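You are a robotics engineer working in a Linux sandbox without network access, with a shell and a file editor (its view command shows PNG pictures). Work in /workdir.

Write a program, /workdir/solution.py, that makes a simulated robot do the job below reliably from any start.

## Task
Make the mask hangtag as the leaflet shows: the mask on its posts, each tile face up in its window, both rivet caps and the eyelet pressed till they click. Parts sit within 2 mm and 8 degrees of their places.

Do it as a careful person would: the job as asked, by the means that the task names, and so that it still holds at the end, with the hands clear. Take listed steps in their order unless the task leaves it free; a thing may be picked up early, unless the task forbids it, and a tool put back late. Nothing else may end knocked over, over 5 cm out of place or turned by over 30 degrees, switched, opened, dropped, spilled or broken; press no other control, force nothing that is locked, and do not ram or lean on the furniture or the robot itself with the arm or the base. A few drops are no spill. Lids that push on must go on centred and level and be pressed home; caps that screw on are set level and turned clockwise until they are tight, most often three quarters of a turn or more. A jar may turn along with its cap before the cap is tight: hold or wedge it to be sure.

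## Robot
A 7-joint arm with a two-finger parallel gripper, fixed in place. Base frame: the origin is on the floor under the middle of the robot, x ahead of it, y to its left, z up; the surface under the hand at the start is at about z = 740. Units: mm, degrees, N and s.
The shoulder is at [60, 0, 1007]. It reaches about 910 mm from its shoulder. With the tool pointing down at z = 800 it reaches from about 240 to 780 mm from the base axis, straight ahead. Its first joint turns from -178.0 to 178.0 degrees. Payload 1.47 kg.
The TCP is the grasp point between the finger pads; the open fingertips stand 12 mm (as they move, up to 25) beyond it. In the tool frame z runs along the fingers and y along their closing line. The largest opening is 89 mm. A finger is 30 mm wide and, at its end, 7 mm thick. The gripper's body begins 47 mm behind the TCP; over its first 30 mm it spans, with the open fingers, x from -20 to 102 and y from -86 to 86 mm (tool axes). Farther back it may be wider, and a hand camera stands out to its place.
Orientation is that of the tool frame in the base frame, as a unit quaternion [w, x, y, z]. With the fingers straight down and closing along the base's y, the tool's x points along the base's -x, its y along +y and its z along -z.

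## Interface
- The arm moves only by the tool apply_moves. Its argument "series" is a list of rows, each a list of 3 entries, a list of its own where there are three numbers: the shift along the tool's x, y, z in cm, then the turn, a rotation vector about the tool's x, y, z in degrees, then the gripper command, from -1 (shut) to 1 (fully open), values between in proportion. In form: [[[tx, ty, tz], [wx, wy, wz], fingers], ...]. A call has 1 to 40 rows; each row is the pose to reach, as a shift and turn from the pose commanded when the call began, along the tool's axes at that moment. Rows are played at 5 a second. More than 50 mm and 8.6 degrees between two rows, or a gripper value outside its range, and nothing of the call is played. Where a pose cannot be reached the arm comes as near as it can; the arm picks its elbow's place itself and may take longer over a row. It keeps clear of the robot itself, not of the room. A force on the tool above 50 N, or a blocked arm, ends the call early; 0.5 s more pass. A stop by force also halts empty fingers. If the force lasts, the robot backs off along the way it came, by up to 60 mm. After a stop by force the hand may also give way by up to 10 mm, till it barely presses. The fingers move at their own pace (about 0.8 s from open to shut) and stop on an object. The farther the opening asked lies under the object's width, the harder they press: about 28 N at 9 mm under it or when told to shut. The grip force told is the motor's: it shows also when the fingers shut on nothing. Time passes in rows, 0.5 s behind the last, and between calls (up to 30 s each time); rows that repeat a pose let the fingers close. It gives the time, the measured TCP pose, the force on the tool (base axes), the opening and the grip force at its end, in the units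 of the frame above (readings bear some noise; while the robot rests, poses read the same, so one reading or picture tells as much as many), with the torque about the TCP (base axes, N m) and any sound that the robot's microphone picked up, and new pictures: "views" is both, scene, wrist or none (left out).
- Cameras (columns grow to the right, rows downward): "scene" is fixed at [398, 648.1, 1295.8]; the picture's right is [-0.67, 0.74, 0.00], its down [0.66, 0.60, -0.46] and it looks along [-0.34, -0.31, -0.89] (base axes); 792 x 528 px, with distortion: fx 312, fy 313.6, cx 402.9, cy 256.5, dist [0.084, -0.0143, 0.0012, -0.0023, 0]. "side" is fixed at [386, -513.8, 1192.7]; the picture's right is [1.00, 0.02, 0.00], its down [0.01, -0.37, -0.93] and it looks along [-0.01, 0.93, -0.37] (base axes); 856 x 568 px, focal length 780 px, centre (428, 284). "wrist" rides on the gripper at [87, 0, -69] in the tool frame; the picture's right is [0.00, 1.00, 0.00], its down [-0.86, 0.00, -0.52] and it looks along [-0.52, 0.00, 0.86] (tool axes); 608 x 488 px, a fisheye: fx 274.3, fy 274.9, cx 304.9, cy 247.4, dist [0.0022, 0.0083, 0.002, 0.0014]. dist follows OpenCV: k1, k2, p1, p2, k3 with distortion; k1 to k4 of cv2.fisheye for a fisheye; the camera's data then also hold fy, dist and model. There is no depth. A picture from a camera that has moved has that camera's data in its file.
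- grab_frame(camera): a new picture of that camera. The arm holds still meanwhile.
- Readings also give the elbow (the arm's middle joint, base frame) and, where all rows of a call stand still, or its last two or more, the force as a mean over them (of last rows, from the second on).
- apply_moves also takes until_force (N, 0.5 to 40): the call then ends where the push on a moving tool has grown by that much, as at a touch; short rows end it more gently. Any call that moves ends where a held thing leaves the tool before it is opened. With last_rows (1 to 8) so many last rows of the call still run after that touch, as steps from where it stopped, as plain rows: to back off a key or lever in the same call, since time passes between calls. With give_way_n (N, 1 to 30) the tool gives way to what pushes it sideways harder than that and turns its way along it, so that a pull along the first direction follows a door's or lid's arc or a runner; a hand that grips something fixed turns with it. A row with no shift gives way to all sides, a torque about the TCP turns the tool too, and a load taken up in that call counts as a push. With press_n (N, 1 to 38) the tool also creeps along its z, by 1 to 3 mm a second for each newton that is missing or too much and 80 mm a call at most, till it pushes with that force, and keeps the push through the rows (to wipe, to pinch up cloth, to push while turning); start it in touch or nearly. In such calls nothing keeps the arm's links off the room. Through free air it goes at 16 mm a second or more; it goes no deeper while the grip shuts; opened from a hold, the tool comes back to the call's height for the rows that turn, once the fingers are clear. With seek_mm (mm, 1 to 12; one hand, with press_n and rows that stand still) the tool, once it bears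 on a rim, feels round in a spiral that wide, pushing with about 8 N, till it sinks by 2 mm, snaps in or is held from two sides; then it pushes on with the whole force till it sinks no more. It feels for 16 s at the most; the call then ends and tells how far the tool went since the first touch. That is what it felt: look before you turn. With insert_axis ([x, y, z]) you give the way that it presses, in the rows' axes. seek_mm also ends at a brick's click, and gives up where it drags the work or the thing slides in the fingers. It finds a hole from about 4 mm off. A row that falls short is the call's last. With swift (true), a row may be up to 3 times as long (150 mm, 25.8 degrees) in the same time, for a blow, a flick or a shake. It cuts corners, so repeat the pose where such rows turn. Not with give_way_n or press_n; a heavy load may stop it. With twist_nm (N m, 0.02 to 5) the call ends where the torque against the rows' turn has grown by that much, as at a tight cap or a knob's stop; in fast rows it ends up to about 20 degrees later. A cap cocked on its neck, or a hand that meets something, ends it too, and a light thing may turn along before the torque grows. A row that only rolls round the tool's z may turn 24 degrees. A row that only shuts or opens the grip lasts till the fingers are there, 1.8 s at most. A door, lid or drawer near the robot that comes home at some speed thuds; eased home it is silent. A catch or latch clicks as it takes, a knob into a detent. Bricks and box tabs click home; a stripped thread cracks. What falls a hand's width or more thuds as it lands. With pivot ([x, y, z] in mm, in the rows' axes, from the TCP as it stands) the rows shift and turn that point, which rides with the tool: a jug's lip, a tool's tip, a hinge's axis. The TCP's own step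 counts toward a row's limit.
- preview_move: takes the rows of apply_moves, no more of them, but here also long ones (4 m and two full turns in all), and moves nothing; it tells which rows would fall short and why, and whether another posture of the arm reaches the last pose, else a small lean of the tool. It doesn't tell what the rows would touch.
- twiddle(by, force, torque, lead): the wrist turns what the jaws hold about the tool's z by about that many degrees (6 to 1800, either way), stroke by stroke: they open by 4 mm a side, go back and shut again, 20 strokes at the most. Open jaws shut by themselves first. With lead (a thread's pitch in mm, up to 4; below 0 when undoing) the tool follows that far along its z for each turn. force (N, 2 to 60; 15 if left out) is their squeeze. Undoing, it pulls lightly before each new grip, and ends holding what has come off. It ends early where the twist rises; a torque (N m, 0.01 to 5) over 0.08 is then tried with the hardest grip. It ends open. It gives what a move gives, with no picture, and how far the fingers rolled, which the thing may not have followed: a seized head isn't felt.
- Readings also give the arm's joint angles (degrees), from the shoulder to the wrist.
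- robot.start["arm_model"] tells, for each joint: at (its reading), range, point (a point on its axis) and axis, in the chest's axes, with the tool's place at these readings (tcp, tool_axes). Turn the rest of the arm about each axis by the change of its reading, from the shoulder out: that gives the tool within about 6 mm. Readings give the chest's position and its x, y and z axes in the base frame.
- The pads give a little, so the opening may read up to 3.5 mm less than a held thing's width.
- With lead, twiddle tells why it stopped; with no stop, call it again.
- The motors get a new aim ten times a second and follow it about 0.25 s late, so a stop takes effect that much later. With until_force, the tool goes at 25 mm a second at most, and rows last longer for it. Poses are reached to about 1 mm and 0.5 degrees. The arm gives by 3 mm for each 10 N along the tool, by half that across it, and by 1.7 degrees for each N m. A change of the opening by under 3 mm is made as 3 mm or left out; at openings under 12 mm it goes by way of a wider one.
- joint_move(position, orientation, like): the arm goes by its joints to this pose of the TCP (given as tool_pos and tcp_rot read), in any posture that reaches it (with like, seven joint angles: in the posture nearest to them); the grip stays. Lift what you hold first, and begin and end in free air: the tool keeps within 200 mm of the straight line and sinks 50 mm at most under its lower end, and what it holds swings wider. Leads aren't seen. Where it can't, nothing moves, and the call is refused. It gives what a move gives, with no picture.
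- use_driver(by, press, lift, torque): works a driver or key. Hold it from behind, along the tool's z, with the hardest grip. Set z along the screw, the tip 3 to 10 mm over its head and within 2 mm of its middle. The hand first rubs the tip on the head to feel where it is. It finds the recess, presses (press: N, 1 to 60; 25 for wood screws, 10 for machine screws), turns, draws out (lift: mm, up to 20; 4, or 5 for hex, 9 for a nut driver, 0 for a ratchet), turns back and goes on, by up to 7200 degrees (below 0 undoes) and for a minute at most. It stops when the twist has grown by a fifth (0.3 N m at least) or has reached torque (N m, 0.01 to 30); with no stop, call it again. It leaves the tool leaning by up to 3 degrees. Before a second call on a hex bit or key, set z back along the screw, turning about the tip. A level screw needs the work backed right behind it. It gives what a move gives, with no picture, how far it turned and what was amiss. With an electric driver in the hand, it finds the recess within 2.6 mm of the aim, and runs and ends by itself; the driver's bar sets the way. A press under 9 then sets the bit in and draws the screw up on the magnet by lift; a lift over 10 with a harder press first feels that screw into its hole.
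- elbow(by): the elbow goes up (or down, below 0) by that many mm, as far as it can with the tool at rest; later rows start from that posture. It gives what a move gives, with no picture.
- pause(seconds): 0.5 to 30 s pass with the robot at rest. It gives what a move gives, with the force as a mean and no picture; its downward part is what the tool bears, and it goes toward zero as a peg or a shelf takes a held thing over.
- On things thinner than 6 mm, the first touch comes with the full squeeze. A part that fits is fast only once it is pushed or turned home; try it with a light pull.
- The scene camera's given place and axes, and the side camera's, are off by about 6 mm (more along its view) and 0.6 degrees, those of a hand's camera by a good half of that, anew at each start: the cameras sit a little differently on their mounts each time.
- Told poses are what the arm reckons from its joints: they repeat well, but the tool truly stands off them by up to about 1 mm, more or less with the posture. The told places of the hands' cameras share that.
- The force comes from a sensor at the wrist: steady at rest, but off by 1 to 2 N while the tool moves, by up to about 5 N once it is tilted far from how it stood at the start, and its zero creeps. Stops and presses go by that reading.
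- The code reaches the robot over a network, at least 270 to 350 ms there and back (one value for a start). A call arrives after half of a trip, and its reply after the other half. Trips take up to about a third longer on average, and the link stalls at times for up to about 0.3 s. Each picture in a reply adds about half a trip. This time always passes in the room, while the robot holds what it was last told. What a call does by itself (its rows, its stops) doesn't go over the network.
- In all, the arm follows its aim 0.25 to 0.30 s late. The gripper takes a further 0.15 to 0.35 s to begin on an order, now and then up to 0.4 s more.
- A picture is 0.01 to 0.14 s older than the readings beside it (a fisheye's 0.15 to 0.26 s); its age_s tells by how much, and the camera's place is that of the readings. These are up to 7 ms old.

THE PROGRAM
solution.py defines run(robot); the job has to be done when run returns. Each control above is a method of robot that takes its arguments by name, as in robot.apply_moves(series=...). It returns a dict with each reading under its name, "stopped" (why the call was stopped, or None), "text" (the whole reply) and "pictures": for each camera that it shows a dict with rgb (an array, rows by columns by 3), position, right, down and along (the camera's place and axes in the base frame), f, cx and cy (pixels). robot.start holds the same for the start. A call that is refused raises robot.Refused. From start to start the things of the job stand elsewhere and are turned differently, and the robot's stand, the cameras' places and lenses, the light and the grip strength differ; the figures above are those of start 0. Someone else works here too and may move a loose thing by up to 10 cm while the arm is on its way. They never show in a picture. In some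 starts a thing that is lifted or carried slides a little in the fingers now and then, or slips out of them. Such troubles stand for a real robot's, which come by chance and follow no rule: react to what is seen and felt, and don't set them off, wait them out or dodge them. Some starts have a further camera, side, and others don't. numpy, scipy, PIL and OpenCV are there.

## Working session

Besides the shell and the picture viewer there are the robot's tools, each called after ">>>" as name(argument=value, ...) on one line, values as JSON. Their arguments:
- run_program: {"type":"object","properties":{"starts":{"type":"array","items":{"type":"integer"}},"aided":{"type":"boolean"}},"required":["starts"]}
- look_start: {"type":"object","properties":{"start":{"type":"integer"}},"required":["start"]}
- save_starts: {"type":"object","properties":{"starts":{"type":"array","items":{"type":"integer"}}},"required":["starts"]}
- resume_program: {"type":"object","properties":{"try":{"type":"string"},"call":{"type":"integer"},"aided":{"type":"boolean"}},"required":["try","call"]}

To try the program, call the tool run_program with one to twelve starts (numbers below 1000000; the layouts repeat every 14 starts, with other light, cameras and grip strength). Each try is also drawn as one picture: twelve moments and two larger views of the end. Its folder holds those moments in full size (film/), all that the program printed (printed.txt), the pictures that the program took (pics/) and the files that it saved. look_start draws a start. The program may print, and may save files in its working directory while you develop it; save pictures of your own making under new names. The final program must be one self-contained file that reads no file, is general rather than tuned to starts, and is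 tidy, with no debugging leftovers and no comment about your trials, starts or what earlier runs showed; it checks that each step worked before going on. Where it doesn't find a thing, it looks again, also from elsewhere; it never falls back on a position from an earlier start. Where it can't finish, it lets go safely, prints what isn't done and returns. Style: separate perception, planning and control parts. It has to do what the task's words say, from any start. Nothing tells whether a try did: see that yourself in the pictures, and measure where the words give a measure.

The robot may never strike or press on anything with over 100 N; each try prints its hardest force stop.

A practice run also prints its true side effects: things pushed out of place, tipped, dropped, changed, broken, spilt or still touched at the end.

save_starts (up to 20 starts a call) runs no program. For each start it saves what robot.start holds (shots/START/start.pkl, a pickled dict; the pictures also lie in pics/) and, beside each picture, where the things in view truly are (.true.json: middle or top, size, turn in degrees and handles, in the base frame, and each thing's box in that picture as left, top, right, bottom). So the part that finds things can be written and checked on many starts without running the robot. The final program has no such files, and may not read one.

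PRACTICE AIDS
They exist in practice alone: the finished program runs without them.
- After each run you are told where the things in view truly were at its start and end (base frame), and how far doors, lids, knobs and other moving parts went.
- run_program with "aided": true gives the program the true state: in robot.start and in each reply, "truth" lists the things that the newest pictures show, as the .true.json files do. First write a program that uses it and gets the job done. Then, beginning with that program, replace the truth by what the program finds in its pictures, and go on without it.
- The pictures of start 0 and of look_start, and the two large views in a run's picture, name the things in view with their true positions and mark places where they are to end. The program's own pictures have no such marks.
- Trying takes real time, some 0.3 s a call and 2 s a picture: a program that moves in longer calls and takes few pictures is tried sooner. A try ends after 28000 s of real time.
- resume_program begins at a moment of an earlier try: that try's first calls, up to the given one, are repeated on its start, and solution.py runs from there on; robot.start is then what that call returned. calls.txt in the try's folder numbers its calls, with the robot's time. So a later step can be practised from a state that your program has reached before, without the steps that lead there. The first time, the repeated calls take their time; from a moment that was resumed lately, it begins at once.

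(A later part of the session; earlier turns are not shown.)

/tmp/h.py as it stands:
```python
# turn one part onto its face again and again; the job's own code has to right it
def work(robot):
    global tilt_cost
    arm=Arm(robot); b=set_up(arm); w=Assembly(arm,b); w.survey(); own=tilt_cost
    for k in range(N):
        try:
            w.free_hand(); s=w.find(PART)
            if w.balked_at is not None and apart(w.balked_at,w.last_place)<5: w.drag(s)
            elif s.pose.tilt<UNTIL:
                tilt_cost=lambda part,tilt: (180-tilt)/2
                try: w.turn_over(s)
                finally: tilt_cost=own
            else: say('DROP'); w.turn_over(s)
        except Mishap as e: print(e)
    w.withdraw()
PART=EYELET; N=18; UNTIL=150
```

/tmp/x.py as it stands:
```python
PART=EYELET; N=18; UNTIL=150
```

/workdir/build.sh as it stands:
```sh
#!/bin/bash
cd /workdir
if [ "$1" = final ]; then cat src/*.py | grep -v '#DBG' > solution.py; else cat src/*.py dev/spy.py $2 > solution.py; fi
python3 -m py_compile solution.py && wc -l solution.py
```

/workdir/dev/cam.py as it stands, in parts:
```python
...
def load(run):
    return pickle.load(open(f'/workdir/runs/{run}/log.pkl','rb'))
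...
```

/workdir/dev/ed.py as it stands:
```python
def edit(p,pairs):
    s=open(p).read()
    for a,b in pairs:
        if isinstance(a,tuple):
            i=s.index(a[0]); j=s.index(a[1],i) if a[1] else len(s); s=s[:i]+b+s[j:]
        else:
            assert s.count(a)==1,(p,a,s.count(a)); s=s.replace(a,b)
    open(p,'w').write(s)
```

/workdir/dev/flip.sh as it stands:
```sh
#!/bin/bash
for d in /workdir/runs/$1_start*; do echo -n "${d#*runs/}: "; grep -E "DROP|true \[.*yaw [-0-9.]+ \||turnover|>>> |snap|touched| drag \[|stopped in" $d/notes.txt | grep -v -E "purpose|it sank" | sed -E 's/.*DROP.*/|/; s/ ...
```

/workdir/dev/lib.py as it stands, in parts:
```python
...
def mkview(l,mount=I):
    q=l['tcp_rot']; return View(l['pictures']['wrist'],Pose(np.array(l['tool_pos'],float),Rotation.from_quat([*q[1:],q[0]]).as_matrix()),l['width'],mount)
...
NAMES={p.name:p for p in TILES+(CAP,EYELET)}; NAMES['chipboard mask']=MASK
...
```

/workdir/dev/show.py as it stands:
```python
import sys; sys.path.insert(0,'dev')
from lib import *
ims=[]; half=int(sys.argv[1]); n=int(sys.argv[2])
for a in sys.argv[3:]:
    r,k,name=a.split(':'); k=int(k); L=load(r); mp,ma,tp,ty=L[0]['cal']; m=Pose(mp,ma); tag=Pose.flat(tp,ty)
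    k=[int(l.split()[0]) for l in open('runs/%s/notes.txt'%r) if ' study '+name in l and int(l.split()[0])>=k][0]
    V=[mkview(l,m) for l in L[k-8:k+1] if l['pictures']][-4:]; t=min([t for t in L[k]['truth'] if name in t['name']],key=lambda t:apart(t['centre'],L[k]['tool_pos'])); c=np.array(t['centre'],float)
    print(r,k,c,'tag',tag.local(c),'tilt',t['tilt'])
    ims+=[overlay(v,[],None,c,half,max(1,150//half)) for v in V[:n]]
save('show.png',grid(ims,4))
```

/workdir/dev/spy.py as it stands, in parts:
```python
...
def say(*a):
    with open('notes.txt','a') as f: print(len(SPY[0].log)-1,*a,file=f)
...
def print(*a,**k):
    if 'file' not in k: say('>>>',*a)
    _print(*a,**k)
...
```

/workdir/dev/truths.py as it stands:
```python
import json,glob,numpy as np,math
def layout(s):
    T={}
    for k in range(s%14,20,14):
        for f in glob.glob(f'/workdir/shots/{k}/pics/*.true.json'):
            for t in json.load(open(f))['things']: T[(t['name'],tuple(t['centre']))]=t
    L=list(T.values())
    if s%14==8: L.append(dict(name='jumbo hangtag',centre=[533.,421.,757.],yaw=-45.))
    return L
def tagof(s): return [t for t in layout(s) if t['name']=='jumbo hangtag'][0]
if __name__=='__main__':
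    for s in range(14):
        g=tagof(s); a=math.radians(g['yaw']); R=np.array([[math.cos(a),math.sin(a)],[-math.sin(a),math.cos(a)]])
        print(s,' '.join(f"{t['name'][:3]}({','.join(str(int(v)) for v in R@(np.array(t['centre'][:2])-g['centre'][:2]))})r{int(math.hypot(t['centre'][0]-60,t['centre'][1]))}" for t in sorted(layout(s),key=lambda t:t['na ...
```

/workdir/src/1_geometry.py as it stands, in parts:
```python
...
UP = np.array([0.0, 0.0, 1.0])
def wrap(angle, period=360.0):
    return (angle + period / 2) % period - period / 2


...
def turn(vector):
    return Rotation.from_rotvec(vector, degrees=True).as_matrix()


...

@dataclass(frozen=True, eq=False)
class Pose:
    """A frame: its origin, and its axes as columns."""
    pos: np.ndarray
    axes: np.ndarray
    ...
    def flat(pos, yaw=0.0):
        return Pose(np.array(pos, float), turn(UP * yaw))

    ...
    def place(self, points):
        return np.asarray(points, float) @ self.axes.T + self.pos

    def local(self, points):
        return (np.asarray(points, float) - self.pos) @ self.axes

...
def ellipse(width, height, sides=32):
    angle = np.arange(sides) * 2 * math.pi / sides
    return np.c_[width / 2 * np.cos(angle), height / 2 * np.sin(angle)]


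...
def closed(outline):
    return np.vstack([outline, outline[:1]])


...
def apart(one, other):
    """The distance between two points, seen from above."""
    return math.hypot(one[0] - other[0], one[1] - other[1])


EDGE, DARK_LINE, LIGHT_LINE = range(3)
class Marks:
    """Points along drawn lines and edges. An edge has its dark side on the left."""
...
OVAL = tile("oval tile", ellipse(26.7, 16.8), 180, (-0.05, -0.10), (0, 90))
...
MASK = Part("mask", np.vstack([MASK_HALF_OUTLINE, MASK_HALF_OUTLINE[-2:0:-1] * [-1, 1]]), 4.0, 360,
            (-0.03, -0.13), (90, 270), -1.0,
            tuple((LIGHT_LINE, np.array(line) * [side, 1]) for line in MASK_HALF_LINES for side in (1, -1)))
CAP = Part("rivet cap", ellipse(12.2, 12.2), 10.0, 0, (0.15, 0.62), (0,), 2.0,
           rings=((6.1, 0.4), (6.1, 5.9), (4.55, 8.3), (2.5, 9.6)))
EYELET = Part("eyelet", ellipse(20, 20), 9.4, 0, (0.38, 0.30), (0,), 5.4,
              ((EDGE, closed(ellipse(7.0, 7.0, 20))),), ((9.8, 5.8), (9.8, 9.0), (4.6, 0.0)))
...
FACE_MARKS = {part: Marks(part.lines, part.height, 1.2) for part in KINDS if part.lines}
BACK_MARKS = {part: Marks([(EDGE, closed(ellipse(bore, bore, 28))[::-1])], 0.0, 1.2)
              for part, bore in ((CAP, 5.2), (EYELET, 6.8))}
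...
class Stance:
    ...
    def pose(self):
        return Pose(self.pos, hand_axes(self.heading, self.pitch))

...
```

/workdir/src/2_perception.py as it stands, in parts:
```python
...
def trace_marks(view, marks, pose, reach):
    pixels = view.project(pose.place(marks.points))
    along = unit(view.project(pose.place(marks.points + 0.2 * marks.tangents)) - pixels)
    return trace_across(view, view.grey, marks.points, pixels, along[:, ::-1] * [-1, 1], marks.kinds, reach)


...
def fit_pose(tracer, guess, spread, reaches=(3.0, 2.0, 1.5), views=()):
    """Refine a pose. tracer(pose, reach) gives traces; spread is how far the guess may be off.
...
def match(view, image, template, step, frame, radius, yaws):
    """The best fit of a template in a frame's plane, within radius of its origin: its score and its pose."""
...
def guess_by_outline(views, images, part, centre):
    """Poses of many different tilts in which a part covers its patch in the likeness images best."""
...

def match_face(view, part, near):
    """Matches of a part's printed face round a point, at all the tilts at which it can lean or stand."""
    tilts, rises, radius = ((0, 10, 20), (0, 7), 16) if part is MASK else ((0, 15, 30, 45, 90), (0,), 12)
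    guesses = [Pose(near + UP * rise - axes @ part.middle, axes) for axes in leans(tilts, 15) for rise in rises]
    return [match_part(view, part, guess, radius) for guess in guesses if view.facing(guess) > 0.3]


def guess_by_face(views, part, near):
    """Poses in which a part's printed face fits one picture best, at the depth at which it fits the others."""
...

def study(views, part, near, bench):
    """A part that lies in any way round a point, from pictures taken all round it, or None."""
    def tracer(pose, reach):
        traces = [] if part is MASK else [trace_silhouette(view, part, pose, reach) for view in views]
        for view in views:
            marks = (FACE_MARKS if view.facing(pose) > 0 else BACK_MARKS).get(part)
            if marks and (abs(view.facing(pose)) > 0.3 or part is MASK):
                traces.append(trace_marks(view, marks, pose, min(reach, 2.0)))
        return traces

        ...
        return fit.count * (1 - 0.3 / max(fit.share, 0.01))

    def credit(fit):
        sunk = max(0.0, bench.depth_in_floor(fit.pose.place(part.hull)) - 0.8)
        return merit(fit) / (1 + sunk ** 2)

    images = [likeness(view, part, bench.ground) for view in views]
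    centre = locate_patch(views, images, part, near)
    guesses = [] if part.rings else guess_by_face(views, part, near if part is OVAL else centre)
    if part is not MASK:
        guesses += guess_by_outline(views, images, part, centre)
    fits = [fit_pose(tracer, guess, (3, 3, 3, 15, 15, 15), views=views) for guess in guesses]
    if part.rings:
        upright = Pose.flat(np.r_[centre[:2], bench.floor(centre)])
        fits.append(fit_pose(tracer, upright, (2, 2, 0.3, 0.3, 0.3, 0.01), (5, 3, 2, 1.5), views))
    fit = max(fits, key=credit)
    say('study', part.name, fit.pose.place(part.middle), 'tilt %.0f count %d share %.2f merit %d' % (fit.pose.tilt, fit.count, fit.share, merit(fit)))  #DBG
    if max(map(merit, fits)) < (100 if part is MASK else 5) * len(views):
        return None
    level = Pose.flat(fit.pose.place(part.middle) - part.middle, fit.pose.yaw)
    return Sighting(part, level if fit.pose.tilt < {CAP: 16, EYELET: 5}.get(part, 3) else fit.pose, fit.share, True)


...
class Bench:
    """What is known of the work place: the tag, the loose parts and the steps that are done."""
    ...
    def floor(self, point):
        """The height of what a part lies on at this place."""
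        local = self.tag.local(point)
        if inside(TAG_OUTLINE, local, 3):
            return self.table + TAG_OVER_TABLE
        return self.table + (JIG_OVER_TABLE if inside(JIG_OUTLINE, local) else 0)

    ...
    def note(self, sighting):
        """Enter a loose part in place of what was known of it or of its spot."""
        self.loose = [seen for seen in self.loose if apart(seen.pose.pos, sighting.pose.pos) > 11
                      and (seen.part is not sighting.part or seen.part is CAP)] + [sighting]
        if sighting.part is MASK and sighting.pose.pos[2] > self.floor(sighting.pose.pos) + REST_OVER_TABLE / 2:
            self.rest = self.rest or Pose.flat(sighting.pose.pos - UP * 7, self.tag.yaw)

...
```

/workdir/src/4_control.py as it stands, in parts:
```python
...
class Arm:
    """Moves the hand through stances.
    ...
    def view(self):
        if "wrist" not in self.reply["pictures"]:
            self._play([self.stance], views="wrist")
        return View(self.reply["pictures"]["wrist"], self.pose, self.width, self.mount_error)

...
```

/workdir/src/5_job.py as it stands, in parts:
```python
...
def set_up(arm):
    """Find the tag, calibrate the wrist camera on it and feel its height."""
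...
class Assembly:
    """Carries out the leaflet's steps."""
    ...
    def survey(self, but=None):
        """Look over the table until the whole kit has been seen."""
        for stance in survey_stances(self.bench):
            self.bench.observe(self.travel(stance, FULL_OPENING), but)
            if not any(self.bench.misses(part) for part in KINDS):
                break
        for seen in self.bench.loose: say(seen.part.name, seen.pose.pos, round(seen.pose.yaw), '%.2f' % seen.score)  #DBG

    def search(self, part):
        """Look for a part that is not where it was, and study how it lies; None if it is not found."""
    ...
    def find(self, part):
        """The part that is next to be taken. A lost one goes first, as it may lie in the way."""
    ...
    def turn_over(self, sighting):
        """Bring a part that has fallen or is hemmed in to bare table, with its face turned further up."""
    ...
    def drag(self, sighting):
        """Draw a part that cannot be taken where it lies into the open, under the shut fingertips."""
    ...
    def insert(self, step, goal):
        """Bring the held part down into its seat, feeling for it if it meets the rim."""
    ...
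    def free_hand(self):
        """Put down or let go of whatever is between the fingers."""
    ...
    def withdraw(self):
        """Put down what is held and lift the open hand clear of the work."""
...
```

```bash
cd /workdir; cat > dev/r3.py <<'EOF'
# turn parts onto their faces; the job's own code has to right them
def work(robot):
    global tilt_cost
    arm=Arm(robot); b=set_up(arm); w=Assembly(arm,b); w.survey(); own=tilt_cost
    for part in PARTS:
        flipped=False; say('>>> ##'+part.name)
        for k in range(N):
            try:
                w.free_hand(); s=w.find(part)
                if not flipped and (s.pose.tilt>150 or k>=4): flipped=True; say('DROP')
                if flipped and s.pose.tilt<1: b.note(s); break
                if w.balked_at is not None and apart(w.balked_at,w.last_place)<5: w.drag(s)
                elif not flipped:
                    tilt_cost=lambda part,tilt: (180-tilt)/2
                    try: w.turn_over(s)
                    finally: tilt_cost=own
                else: w.turn_over(s)
            except Mishap as e: print(e)
            except Stuck as e: print(e); break
    w.withdraw()
EOF
echo "PARTS=(OVAL,TRIANGLE,ARCH,OVAL); N=10" > /tmp/x.py; cat dev/r3.py /tmp/x.py > /tmp/h.py; ./build.sh dev /tmp/h.py
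```

```text
1952 solution.py
```

>>> run_program(starts=[58,61,64], aided=true)

```text
start 58: the program ran to its end; ended at 1476 s after 386 calls; force stops 0; side effects: none; picture: runs/029_start58/film.png
truly, at the start (base frame, mm): chipboard mask middle [323.0, 546.0, 756.0], turned -41.0 degrees; round tile middle [543.0, 295.0, 745.0], turned 61.0 degrees; square tile middle [478.0, 99.0, 745.0], turned 126.0 degrees; oval tile middle [450.0, 226.0, 745.0], turned -54.0 degrees; oblong tile middle [619.0, 123.0, 745.0], turned -129.0 degrees; arched tile middle [701.0, 101.0, 745.0], turned 15.0 degrees; triangular tile middle [488.0, 284.0, 745.0], turned -112.0 degrees; rivet cap middle [400.0, 583.0, 745.0], turned -180.0 degrees; rivet cap middle [251.0, 624.0, 745.0], turned -12.0 degrees; eyelet middle [225.0, 430.0, 745.0], turned 149.0 degrees; jumbo hangtag middle [428.0, 386.0, 757.0], turned -45.0 degrees
truly, at the end (base frame, mm): chipboard mask middle [323.0, 546.0, 756.0], turned -41.0 degrees; round tile middle [543.0, 295.0, 745.0], turned 61.0 degrees; square tile middle [478.0, 99.0, 745.0], turned 126.0 degrees; oval tile middle [549.0, 221.0, 745.0], turned 16.0 degrees; oblong tile middle [619.0, 123.0, 745.0], turned -129.0 degrees; arched tile middle [560.0, 89.0, 745.0], turned -3.0 degrees; triangular tile middle [647.0, 204.0, 745.0], turned -176.0 degrees; rivet cap middle [400.0, 583.0, 745.0], turned -180.0 degrees; rivet cap middle [251.0, 624.0, 745.0], turned -12.0 degrees; eyelet middle [225.0, 430.0, 745.0], turned 149.0 degrees; jumbo hangtag middle [428.0, 386.0, 757.0], turned -45.0 degrees; blue ring middle [778.0, -14.0, 749.0], turned -45.0 degrees; spacer middle [711.0, -67.0, 744.0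], turned -45.0 degrees; green ring middle [841.0, 50.0, 749.0], turned -45.0 degrees; spacer middle [757.0, -113.0, 744.0], turned -45.0 degrees; hangtag leaflet middle [574.0, 644.0, 873.0], turned -56.0 degrees
it slipped
it slipped

start 61: the program ran to its end; ended at 1589 s after 417 calls; force stops 0; side effects: none; picture: runs/029_start61/film.png
truly, at the start (base frame, mm): chipboard mask middle [351.0, 495.0, 756.0], turned -47.0 degrees; round tile middle [319.0, 406.0, 745.0], turned -128.0 degrees; square tile middle [597.0, 316.0, 745.0], turned 112.0 degrees; oval tile middle [548.0, 186.0, 745.0], turned 139.0 degrees; oblong tile middle [747.0, 96.0, 745.0], turned -117.0 degrees; arched tile middle [454.0, 114.0, 745.0], turned 129.0 degrees; triangular tile middle [630.0, 222.0, 745.0], turned 42.0 degrees; rivet cap middle [432.0, 479.0, 745.0], turned 29.0 degrees; rivet cap middle [288.0, 356.0, 745.0], turned -2.0 degrees; eyelet middle [288.0, 438.0, 745.0], turned 68.0 degrees; jumbo hangtag middle [463.0, 350.0, 757.0], turned -45.0 degrees
truly, at the end (base frame, mm): chipboard mask middle [351.0, 495.0, 756.0], turned -47.0 degrees; round tile middle [319.0, 406.0, 745.0], turned -128.0 degrees; square tile middle [597.0, 316.0, 745.0], turned 112.0 degrees; oval tile middle [570.0, 197.0, 746.0], turned 17.0 degrees; oblong tile middle [747.0, 96.0, 745.0], turned -117.0 degrees; arched tile middle [543.0, 55.0, 745.0], turned 52.0 degrees; triangular tile middle [699.0, 159.0, 745.0], turned -60.0 degrees; rivet cap middle [432.0, 479.0, 745.0], turned 29.0 degrees; rivet cap middle [288.0, 356.0, 745.0], turned -2.0 degrees; eyelet middle [288.0, 438.0, 745.0], turned 68.0 degrees; wooden hand grip middle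 [-28.0, 791.0, 771.0], turned 47.0 degrees; knurled nut middle [56.0, 834.0, 748.0], turned -45.0 degrees; knurled nut middle [14.0, 877.0, 748.0], turned -45.0 degrees; knurled nut middle [99.0, 877.0, 748.0], turned -45.0 degrees; knurled nut middle [56.0, 919.0, 748.0], turned -45.0 degrees
it slipped
the oval tile was not found

start 64: the program ran to its end; ended at 1814 s after 458 calls; force stops 0; side effects: none; picture: runs/029_start64/film.png
truly, at the start (base frame, mm): chipboard mask middle [424.0, 578.0, 756.0], turned -22.0 degrees; round tile middle [647.0, 273.0, 745.0], turned 8.0 degrees; square tile middle [711.0, 259.0, 745.0], turned -17.0 degrees; oval tile middle [547.0, 238.0, 745.0], turned -127.0 degrees; oblong tile middle [383.0, 452.0, 745.0], turned 8.0 degrees; arched tile middle [515.0, 550.0, 745.0], turned -125.0 degrees; triangular tile middle [604.0, 219.0, 745.0], turned 122.0 degrees; rivet cap middle [368.0, 361.0, 745.0], turned -132.0 degrees; rivet cap middle [343.0, 608.0, 745.0], turned 57.0 degrees; eyelet middle [241.0, 551.0, 745.0], turned -105.0 degrees
truly, at the end (base frame, mm): chipboard mask middle [424.0, 578.0, 756.0], turned -22.0 degrees; round tile middle [647.0, 273.0, 745.0], turned 8.0 degrees; square tile middle [711.0, 259.0, 745.0], turned -17.0 degrees; oval tile middle [540.0, 261.0, 746.0], turned -171.0 degrees; oblong tile middle [383.0, 452.0, 745.0], turned 8.0 degrees; arched tile middle [313.0, 541.0, 745.0], turned 80.0 degrees; triangular tile middle [628.0, 115.0, 745.0], turned -124.0 degrees; rivet cap middle [368.0, 361.0, 745.0], turned -132.0 degrees; rivet cap middle [343.0, 608.0, 745.0], turned 57.0 degrees; eyelet middle [241.0, 551.0, 745.0], turned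 -105.0 degrees; jumbo hangtag middle [534.0, 421.0, 757.0], turned -45.0 degrees; hangtag leaflet middle [658.0, 727.0, 873.0], turned -51.0 degrees
the fingers came down on something
the fingers came down on something
the fingers came down on something
there is no way to take it where it lies
the fingers closed to 0 mm, not to 27 mm
there is no way to take it where it lies
```

```bash
cd /workdir; dev/flip.sh 029
```

```text
029_start58: [##oval tile] (30,-62,0.3) <stopped in row 6: the held thing left the tool; the commande> [it slipped] t0 (30,-62,0.3) <stopped in row 4: the held thing left the tool; the commande> [it slipped] t0 (30,-62,0.3) t90 (0,-60,0.3) t180 | (16,-62,0.6) t90 (0,-60,0.3) t0 [##triangular tile] (30,-62,2.3) t90 (27,-62,0.3) t180 | (16,-62,0.3) t180 (16,-62,0.3) t90 (0,-60,0.4) t0 [##arched tile] (30,-62,0.3) t0 (30,-62,0.3) t90 (27,-62,0.3) t180 | (16,-62,0.3) t90 (0,-60,0.3) t0 [##oval tile] (30,-62,0.3) t90 (0,0,0.3) t90 (27,-62,0.3) t180 (0,-25,0.3) t180 | (0,-60,1.0) t90 (0,-60,0.3) t0 

029_start61: [##oval tile] (30,-62,0.3) t0 (30,-62,0.3) t90 (0,-60,0.7) t180 (0,-45,1.2) t180 | (0,-60,3.4) t90 (0,-60,0.3) t0 [##triangular tile] (30,-62,0.3) t0 (30,-62,0.3) t90 (27,-62,0.6) t180 | (16,-62,0.3) <stopped in row 11: the held thing left the tool; the command> [it slipped] t180 (16,-62,0.3) t90 (0,-60,0.3) t0 [##arched tile] (30,-62,0.3) t0 (30,-62,2.3) t0 (30,-62,2.3) t90 (27,-62,0.9) t180 | (16,-62,0.3) t90 (0,-60,0.4) t0 [##oval tile] (30,-62,0.3) t0 (30,-62,2.3) t90 (0,-60,0.4) t180 [the oval tile was not found] 

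029_start64: [##oval tile] (30,-62,2.3) t90 (0,-60,0.6) t180 (0,-25,0.3) t180 (0,-25,2.7) t180 | (0,-60,3.1) t90 (0,-60,0.7) t0 [##triangular tile] (30,-62,0.3) t0 (30,-62,0.3) t180 | (16,-62,0.3) t90 (0,-60,0.7) t0 [##arched tile] (27,-62,0.3) t90 (27,-62,1.0) t180 | (16,-62,0.6) t90 (0,-60,0.6) t0 [##oval tile] (30,-62,0.3) t0 (30,-62,0.4) T0. t90 (0,-60,0.7) t180 (0,-25,3.4) t180 t180 | (-28,-28,0.3) T24.7 [the fingers came down on somethi] (-28,-28,2.0) T20.5 [the fingers came down on somethi] (-65,36,0.3) T10.2 [the fingers came down on somethi] [there is no way to take it where] (-65,36,0.3) [the fingers closed to 0 mm, not ] [there is no way to take it where] 
```

```bash
cd /workdir; tac runs/029_start64/notes.txt | sed '/##oval/q' | tac | grep -v -E "suspect| search |^[0-9]+ (mask|round|square|oval|oblong|arched|triang|eyelet|rivet)" | sed -E 's/  +/ /g' | tail -32 | cut -c1-150; echo; tac runs/029_start61/notes.txt | sed '/##oval/q' | tac | grep -v -E "suspect| search " | tail -9 | cut -c1-130
```

```text
317 study oval tile [540.1 259.9 749.8] tilt 151 count 81 share 0.32 merit 4
317 true [540.0, 261.0, 746.0] tilt 180 yaw -171.0 | none
326 study oval tile [494.5 320.9 754.4] tilt 119 count 80 share 0.31 merit 3
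326 true [540.0, 261.0, 746.0] tilt 180 yaw -171.0 | none
331 study oval tile [396.3 200.5 740.9] tilt 43 count 55 share 0.12 merit -79
342 study oval tile [577.3 512.4 753.4] tilt 146 count 81 share 0.32 merit 4
356 study oval tile [656.8 548.3 754.8] tilt 67 count 70 share 0.42 merit 20
356 DROP
356 turnover cost 43.1 tilt 67 take -28 put -28 aside -10 tip 0.3 width 26.8 spare 14.0 rolls 4 -75 [656.8 548.3 744.9] [612. 327.1 769.5]
361 touched at [ 0.3 0.3 24.7]
361 >>> the fingers came down on something
367 study oval tile [684.1 528.1 746.8] tilt 150 count 82 share 0.40 merit 20
367 turnover cost 76.9 tilt 150 take -28 put -28 aside -10 tip 2.0 width 27.4 spare 14.0 rolls -1 -75 [684.1 528.1 737.8] [612. 327.2 771.2]
370 touched at [ 0.5 0.1 20.5]
370 >>> the fingers came down on something
378 study oval tile [612.7 435.9 755. ] tilt 144 count 79 share 0.31 merit 2
382 study oval tile [577.4 512.3 753.3] tilt 146 count 77 share 0.30 merit 0
386 study oval tile [641.4 600.8 759.7] tilt 50 count 60 share 0.46 merit 21
386 turnover cost 108.9 tilt 50 take -65 put 36 aside -7 tip 0.3 width 27.8 spare 14.0 rolls -4 73 [641.4 600.8 749.3] [566.5 260.2 769.1]
389 touched at [-0.1 -0.5 10.2]
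389 >>> the fingers came down on something
395 study oval tile [706.2 532.3 745.5] tilt 153 count 75 share 0.46 merit 25
407 >>> there is no way to take it where it lies
412 study oval tile [612.4 436.1 753.3] tilt 145 count 83 share 0.32 merit 6
416 study oval tile [577.5 512.4 751.6] tilt 159 count 80 share 0.31 merit 3
420 study oval tile [652.5 584.2 762.1] tilt 52 count 63 share 0.45 merit 20
420 turnover cost 97.4 tilt 52 take -65 put 36 aside -7 tip 0.3 width 27.3 spare 14.0 rolls 0 73 [652.5 584.2 751.9] [566.7 260. 769.1]
426 >>> the fingers closed to 0 mm, not to 27 mm
434 study oval tile [706.1 529.9 749.2] tilt 165 count 53 share 0.33 merit 5
438 study oval tile [612.9 438.6 755.9] tilt 135 count 82 share 0.32 merit 5
445 study oval tile [674.4 556.6 753.1] tilt 129 count 89 share 0.37 merit 17
457 >>> there is no way to take it where it lies

322   true [545.0, 198.0, 745.0] tilt 0 yaw 89.0 | seen yaw 90
322 turnover cost 54.0 tilt 0 take 30 put -62 aside 9 tip 2.3 width 16.8 spare 14.0 rolls -67 -77 [544.1 198.1 740. ] [544.4 177.1
338 study oval tile [563.3 204.4 748.5] tilt 88 count 213 share 0.67 merit 117
338   true [564.0, 204.0, 748.0] tilt 90 yaw 2.0 | seen yaw -6
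338 turnover cost 19.7 tilt 88 take 0 put -60 aside -10 tip 0.4 width 26.5 spare 14.0 rolls -68 -75 [563.3 204.4 739.8] [570.2 194
354 study oval tile [569.8 197.9 751.6] tilt 145 count 89 share 0.35 merit 12
354   true [570.0, 197.0, 746.0] tilt 180 yaw 17.0 | none
410 study oval tile [195.6 282.9 732.1] tilt 44 count 17 share 0.03 merit -136
416 >>> the oval tile was not found
```

```bash
cd /workdir; cat > /tmp/q.py <<'EOF'
import glob,re,numpy as np,collections
T=collections.defaultdict(list);F=collections.defaultdict(list)
for d in sorted(glob.glob('runs/02*_start*')):
    try: N=open(d+'/notes.txt').read().split('\n')
    except OSError: continue
    for i,l in enumerate(N):
        m=re.match(r'\d+ study (.*?) \[(.*?)\] tilt (\d+) .* merit (-?\d+)',l)
        if not m: continue
        c=np.array(m.group(2).split(),float); ok=False; j=i+1
        while '  true [' in N[j]:
            t=np.array(re.search(r'\[(.*?)\]',N[j]).group(1).split(','),float); ok|=np.linalg.norm((t-c)[:2])<7; j+=1
        (T if ok else F)[m.group(1)].append(int(m.group(4)))
for k in T: print(k,len(T[k]),sorted(T[k])[:12],'| false',len(F[k]),sorted(F[k])[-8:])
EOF
python3 /tmp/q.py; python3 dev/show.py 40 4 029_start64:317:oval 029_start61:354:oval 029_start58:60:oval
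```

```text
mask 15 [0, 106, 1038, 1041, 1045, 1045, 1045, 1045, 1049, 1049, 1050, 1050] | false 7 [-239, -202, -201, -199, -198, -182, -179]
eyelet 112 [81, 91, 93, 94, 97, 101, 101, 103, 109, 112, 112, 112] | false 4 [-2, 166, 171, 180]
rivet cap 51 [20, 20, 48, 49, 53, 53, 54, 55, 56, 56, 57, 57] | false 0 []
round tile 13 [146, 258, 279, 317, 317, 338, 349, 354, 354, 356, 357, 357] | false 0 []
oval tile 61 [4, 12, 13, 20, 20, 20, 22, 23, 24, 28, 28, 38] | false 16 [5, 6, 17, 20, 20, 20, 21, 25]
square tile 32 [96, 102, 105, 116, 117, 134, 144, 156, 157, 158, 159, 159] | false 0 []
triangular tile 26 [118, 128, 130, 130, 147, 150, 153, 153, 154, 155, 164, 251] | false 0 []
arched tile 29 [99, 120, 125, 131, 142, 144, 150, 153, 154, 159, 169, 223] | false 0 []
oblong tile 10 [59, 63, 82, 221, 224, 226, 240, 261, 266, 267] | false 0 []
029_start64 317 [540. 261. 746.] tag [ 117.34 -108.52   -8.9 ] tilt 180
029_start61 354 [570. 197. 746.] tag [185.07 -33.89  -9.3 ] tilt 180
029_start58 61 [475. 191. 748.] tag [ 170.43 -103.75   -7.  ] tilt 90
```

View /workdir/v/show.png

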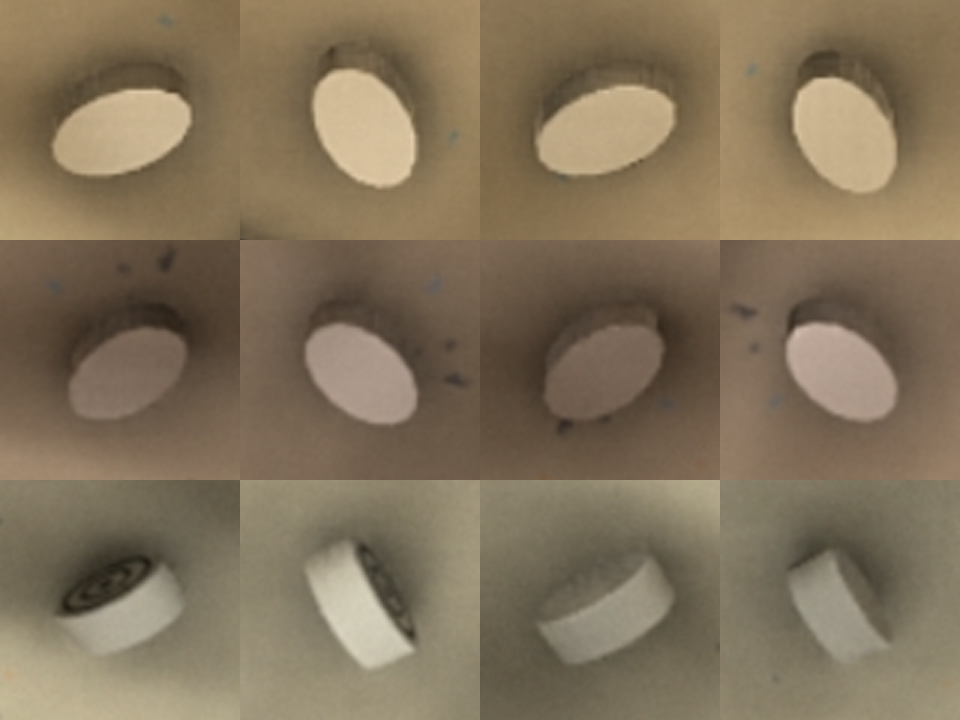

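```bash
cd /workdir; cat > /tmp/p.py <<'EOF'
import sys; sys.path.insert(0,'dev')
from ed import edit
edit('src/1_geometry.py',[
(("BACK_MARKS = {part","\n\n@dataclass(frozen=True, eq=False)\nclass Step"),"""BACK_MARKS = {part: Marks([(EDGE, closed(rim))], 0.0, 1.2) for part, rim in (
    (CAP, ellipse(5.2, 5.2, 28)[::-1]), (EYELET, ellipse(6.8, 6.8, 28)[::-1]), (OVAL, ellipse(25.7, 15.8, 48)))}
""")])
edit('src/2_perception.py',[
("""def match_face(view, part, near):""",'''def guess_level(part, foot):
    """Poses in which a part lies level at a place, face up or face down."""
    return [Pose(foot + UP * part.height * down, turn(UP * yaw) @ turn([180.0 * down, 0.0, 0.0]))
            for down in (0, 1) for yaw in range(0, part.period or 1, 20)]


def match_face(view, part, near):'''),
(("    guesses = [] if part.rings else guess_by_face","    fit = max(fits, key=credit)"),"""    guesses = [] if part.rings else guess_by_face(views, part, near if part is OVAL else centre)
    fits = []
    if part is not MASK:
        guesses += guess_by_outline(views, images, part, centre)
        fits += [fit_pose(tracer, guess, (3, 3, 0.3, 0.3, 0.3, 15), (5, 3, 2, 1.5), views)
                 for guess in guess_level(part, np.r_[centre[:2], bench.floor(centre)])]
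    fits += [fit_pose(tracer, guess, (3, 3, 3, 15, 15, 15), views=views) for guess in guesses]
"""),
("(100 if part is MASK else 5) * len(views)","(100 if part is MASK else 10) * len(views)")])
EOF
python3 /tmp/p.py
cat > dev/g5.py <<'EOF'
# collect all studies of a part from the logged runs, true and false
import sys,re; sys.path.insert(0,'dev')
from lib import *
out=[]; name=sys.argv[1]
for d in sorted(glob.glob('runs/02*_start*')):
    r=d.split('/')[-1]
    try: N=open(d+'/notes.txt').read().split('\n')
    except OSError: continue
    ks=[(int(l.split()[0]),l) for l in N if re.match(r'\d+ study '+name,l)]
    if not ks: continue
    L=load(r); mp,ma,tp,ty=L[0]['cal']; m=Pose(mp,ma); tag=Pose.flat(tp,ty)
    g=Bench(tag,[mkview(l,m) for l in L[1:5] if l['pictures']]).ground; last=None
    for k,l in ks:
        V=[x for x in L[max(0,k-8):k+1] if x['pictures']][-4:]
        c=np.array(re.search(r'\[(.*?)\]',l).group(1).split(),float)
        ts=[t for x in V for t in x.get('truth',[]) if name in t['name'] and apart(t['centre'],c)<15]; t=ts[-1] if ts else None
        key=t and (tuple(t['centre']),t['tilt'])
        if t and key==last: continue
        last=key
        out.append(dict(run=r,k=k,name=name,c=np.r_[c[:2],min(max(c[2],745),760)],t=t,g=g,tag=(tp,ty),m=(mp,ma),V=[{a:x[a] for a in('pictures','tcp_rot','tool_pos','width')} for x in V]))
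pickle.dump(out,open('/tmp/cases_%s.pkl'%name.split()[0],'wb')); print(len(out))
EOF
cat > dev/g6.py <<'EOF'
import sys; sys.path.insert(0,'dev')
import lib; from lib import *
from multiprocessing import Pool
cv2.setNumThreads(1)
C=pickle.load(open(sys.argv[1],'rb')); M=[]; lib.say=lambda *a:M.append(a[-1].split()[-1])
def one(c):
    part=NAMES[c['name']]; views=[mkview(l,Pose(*c['m'])) for l in c['V']]
    b=Bench.__new__(Bench); b.tag=Pose.flat(*c['tag']); b.table=b.tag.pos[2]-14.8; b.ground=c['g']
    s=study(views,part,c['c'],b); t=c['t']
    if not t: return 'F%s%s'%(M[-1],'!' if s else '')
    if s is None: return '\n%s %d true %d NONE m%s\n'%(c['run'],c['k'],t['tilt'],M[-1])
    e=s.pose.place(part.middle)-t['centre']
    if abs(s.pose.tilt-t['tilt'])>8 or np.abs(e).max()>1.8: return '\n%s %d true %d seen %.0f %s m%s\n'%(c['run'],c['k'],t['tilt'],s.pose.tilt,e,M[-1])
    return 't%d:%s'%(t['tilt'],M[-1])
with Pool(2) as p: R=p.map(one,C)
print(' '.join(R))
EOF
python3 dev/g5.py "oval tile"; time OMP_NUM_THREADS=1 python3 dev/g6.py /tmp/cases_oval.pkl
```

```text
63
t37:225 t0:235 t0:224 t13:254 t0:234 t90:91 t90:114 t0:244 t0:236 t0:222 t90:47 t0:226 t0:253 t90:113 t90:105 t0:241 t0:241 t0:237 t90:92 t180:98 t90:69 t0:251 t90:68 t90:104 
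029_start58 335 true 180 seen 171 [ 0.21 -0.33  0.4 ] m108
 t180:82 t90:96 t0:256 t0:248 t90:120 t180:94 t180:103 t90:96 t0:255 t0:238 t90:124 t180:94 F-126 t90:108 t180:101 t180:77 t180:84 t90:124 t0:235 t0:240 t90:110 t180:85 t180:93 F13 F-99 F1 F12 F32! F-56 F0 F2 F27 F-8 F13 F47! F32 F-61 F5
real	4m22.012s
user	8m33.122s
sys	0m0.521s
```

```bash
cd /workdir; cat > /tmp/p.py <<'EOF'
import sys; sys.path.insert(0,'dev')
from ed import edit
edit('src/2_perception.py',[
("""            marks = (FACE_MARKS if view.facing(pose) > 0 else BACK_MARKS).get(part)
            if marks and (abs(view.facing(pose)) > 0.3 or part is MASK):
                traces.append(trace_marks(view, marks, pose, min(reach, 2.0)))
""","""            marks = marks_in_sight(view, part, pose)
            if marks:
                traces.append(trace_marks(view, marks, pose, min(reach, 2.0)))
"""),
("def study(views,",'''def marks_in_sight(view, part, pose):
    """The marks on the side of a part that faces the camera, if that side is seen well and is not in shade."""
    facing = view.facing(pose)
    if facing > (0.0 if part is MASK else 0.3):
        return FACE_MARKS.get(part)
    return BACK_MARKS.get(part) if facing < -0.3 and (part.rings or pose.tilt > 120) else None


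def study(views,'''),
("(100 if part is MASK else 10) * len(views)","{MASK: 100, OVAL: 16}.get(part, 10) * len(views)")])
EOF
python3 /tmp/p.py; time OMP_NUM_THREADS=1 python3 dev/g6.py /tmp/cases_oval.pkl
```

```text
t37:225 t0:235 t0:224 t13:254 t0:234 t90:101 t90:122 t0:244 t0:236 t0:222 
021_start66 255 true 90 NONE m38
 t0:226 t0:253 t90:117 t90:110 t0:241 t0:241 t0:237 t90:94 t180:98 t90:88 t0:251 t90:96 t90:106 
029_start58 335 true 180 seen 171 [ 0.21 -0.33  0.4 ] m108
 t180:82 t90:93 t0:256 t0:248 t90:114 t180:94 t180:103 t90:107 t0:255 t0:238 t90:117 t180:94 F-126 t90:119 t180:101 t180:77 t180:84 t90:120 t0:235 t0:240 t90:118 t180:85 t180:93 F6 F-99 F1 F1 F32 F-56 F0 F2 F18 F-8 F13 F47 F35 F-61 F5
real	4m38.560s
user	9m5.679s
sys	0m0.625s
```

```bash
cd /workdir; cat > /tmp/q.py <<'EOF'
import sys,re; sys.path.insert(0,'dev')
from lib import *
seen=set()
for d in sorted(glob.glob('runs/01[01]_start*')+glob.glob('runs/022_start*')):
    r=d.split('/')[-1]; s=int(r.split('start')[1])%14
    if s in seen: continue
    L=load(r); mp,ma,tp,ty=L[0]['cal']; tag=Pose.flat(tp,ty)
    T=[t for l in L for t in l.get('truth',[])]
    lf=[t for t in T if 'leaflet' in t['name']]
    if not lf: continue
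    seen.add(s); t=lf[0]; first={}
    P=[tag.local(t['centre']) for t in L[0]['truth'] if t['name'] in NAMES]
    print(s,tag.local(t['centre']).round(),t['size'],round(wrap(t['yaw']-ty)),'parts y max %.0f min %.0f x %.0f %.0f'%(max(p[1] for p in P),min(p[1] for p in P),min(p[0] for p in P),max(p[0] for p in P)))
EOF
python3 /tmp/q.py; python3 dev/show.py 40 4 021_start66:255:oval
```

```text
1 [116. 278. 118.] [420.0, 193.0, 265.0] 15 parts y max 131 min -189 x -236 240
3 [ 61. 286. 118.] [420.0, 193.0, 265.0] 8 parts y max 79 min -184 x -355 295
8 [-128.  293.  118.] [420.0, 193.0, 265.0] -9 parts y max 78 min -159 x -299 240
9 [ 89. 297. 118.] [420.0, 193.0, 265.0] -9 parts y max 31 min -202 x -337 287
10 [  0. 287. 118.] [420.0, 193.0, 265.0] 7 parts y max 112 min -185 x -190 312
13 [118. 280. 118.] [420.0, 193.0, 265.0] -9 parts y max 116 min -188 x -191 374
2 [-79. 285. 117.] [420.0, 193.0, 265.0] -11 parts y max 119 min -167 x -293 395
4 [-61. 229. 117.] [420.0, 193.0, 265.0] -2 parts y max 49 min -178 x -183 364
5 [ 54. 312. 118.] [420.0, 193.0, 265.0] 2 parts y max 70 min -174 x -186 380
6 [-115.  295.  118.] [420.0, 193.0, 265.0] 2 parts y max 122 min -179 x -190 332
7 [-59. 246. 117.] [420.0, 193.0, 265.0] -2 parts y max 93 min -146 x -293 323
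11 [-58. 293. 118.] [420.0, 193.0, 265.0] 4 parts y max 52 min -118 x -356 322
12 [ 18. 249. 118.] [420.0, 193.0, 265.0] 0 parts y max 109 min -191 x -360 380
021_start66 255 [346. 358. 748.] tag [ -36.59 -177.01   -6.8 ] tilt 90
```

View /workdir/v/show.png

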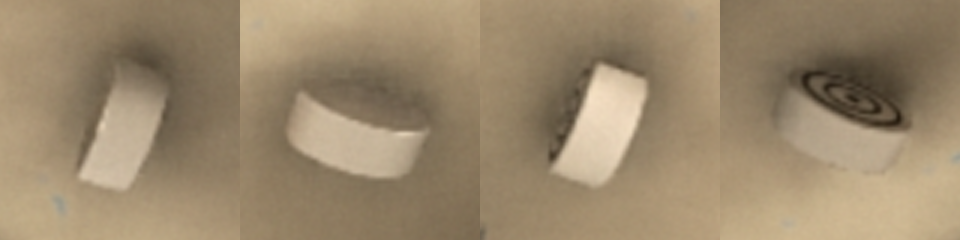

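```bash
cd /workdir; python3 - <<'EOF'
import sys; sys.path.insert(0,'dev')
from ed import edit
edit('src/2_perception.py',[("{MASK: 100, OVAL: 16}.get(part, 10) * len(views)","(100 if part is MASK else 9) * len(views)")])
EOF
echo "ATTEMPTS=16; TIMES={'':1}; MODES=['way','way','way','seat','tag']" > /tmp/x.py; cat dev/e9.py /tmp/x.py > /tmp/h.py; ./build.sh dev /tmp/h.py
```

```text
1976 solution.py
```

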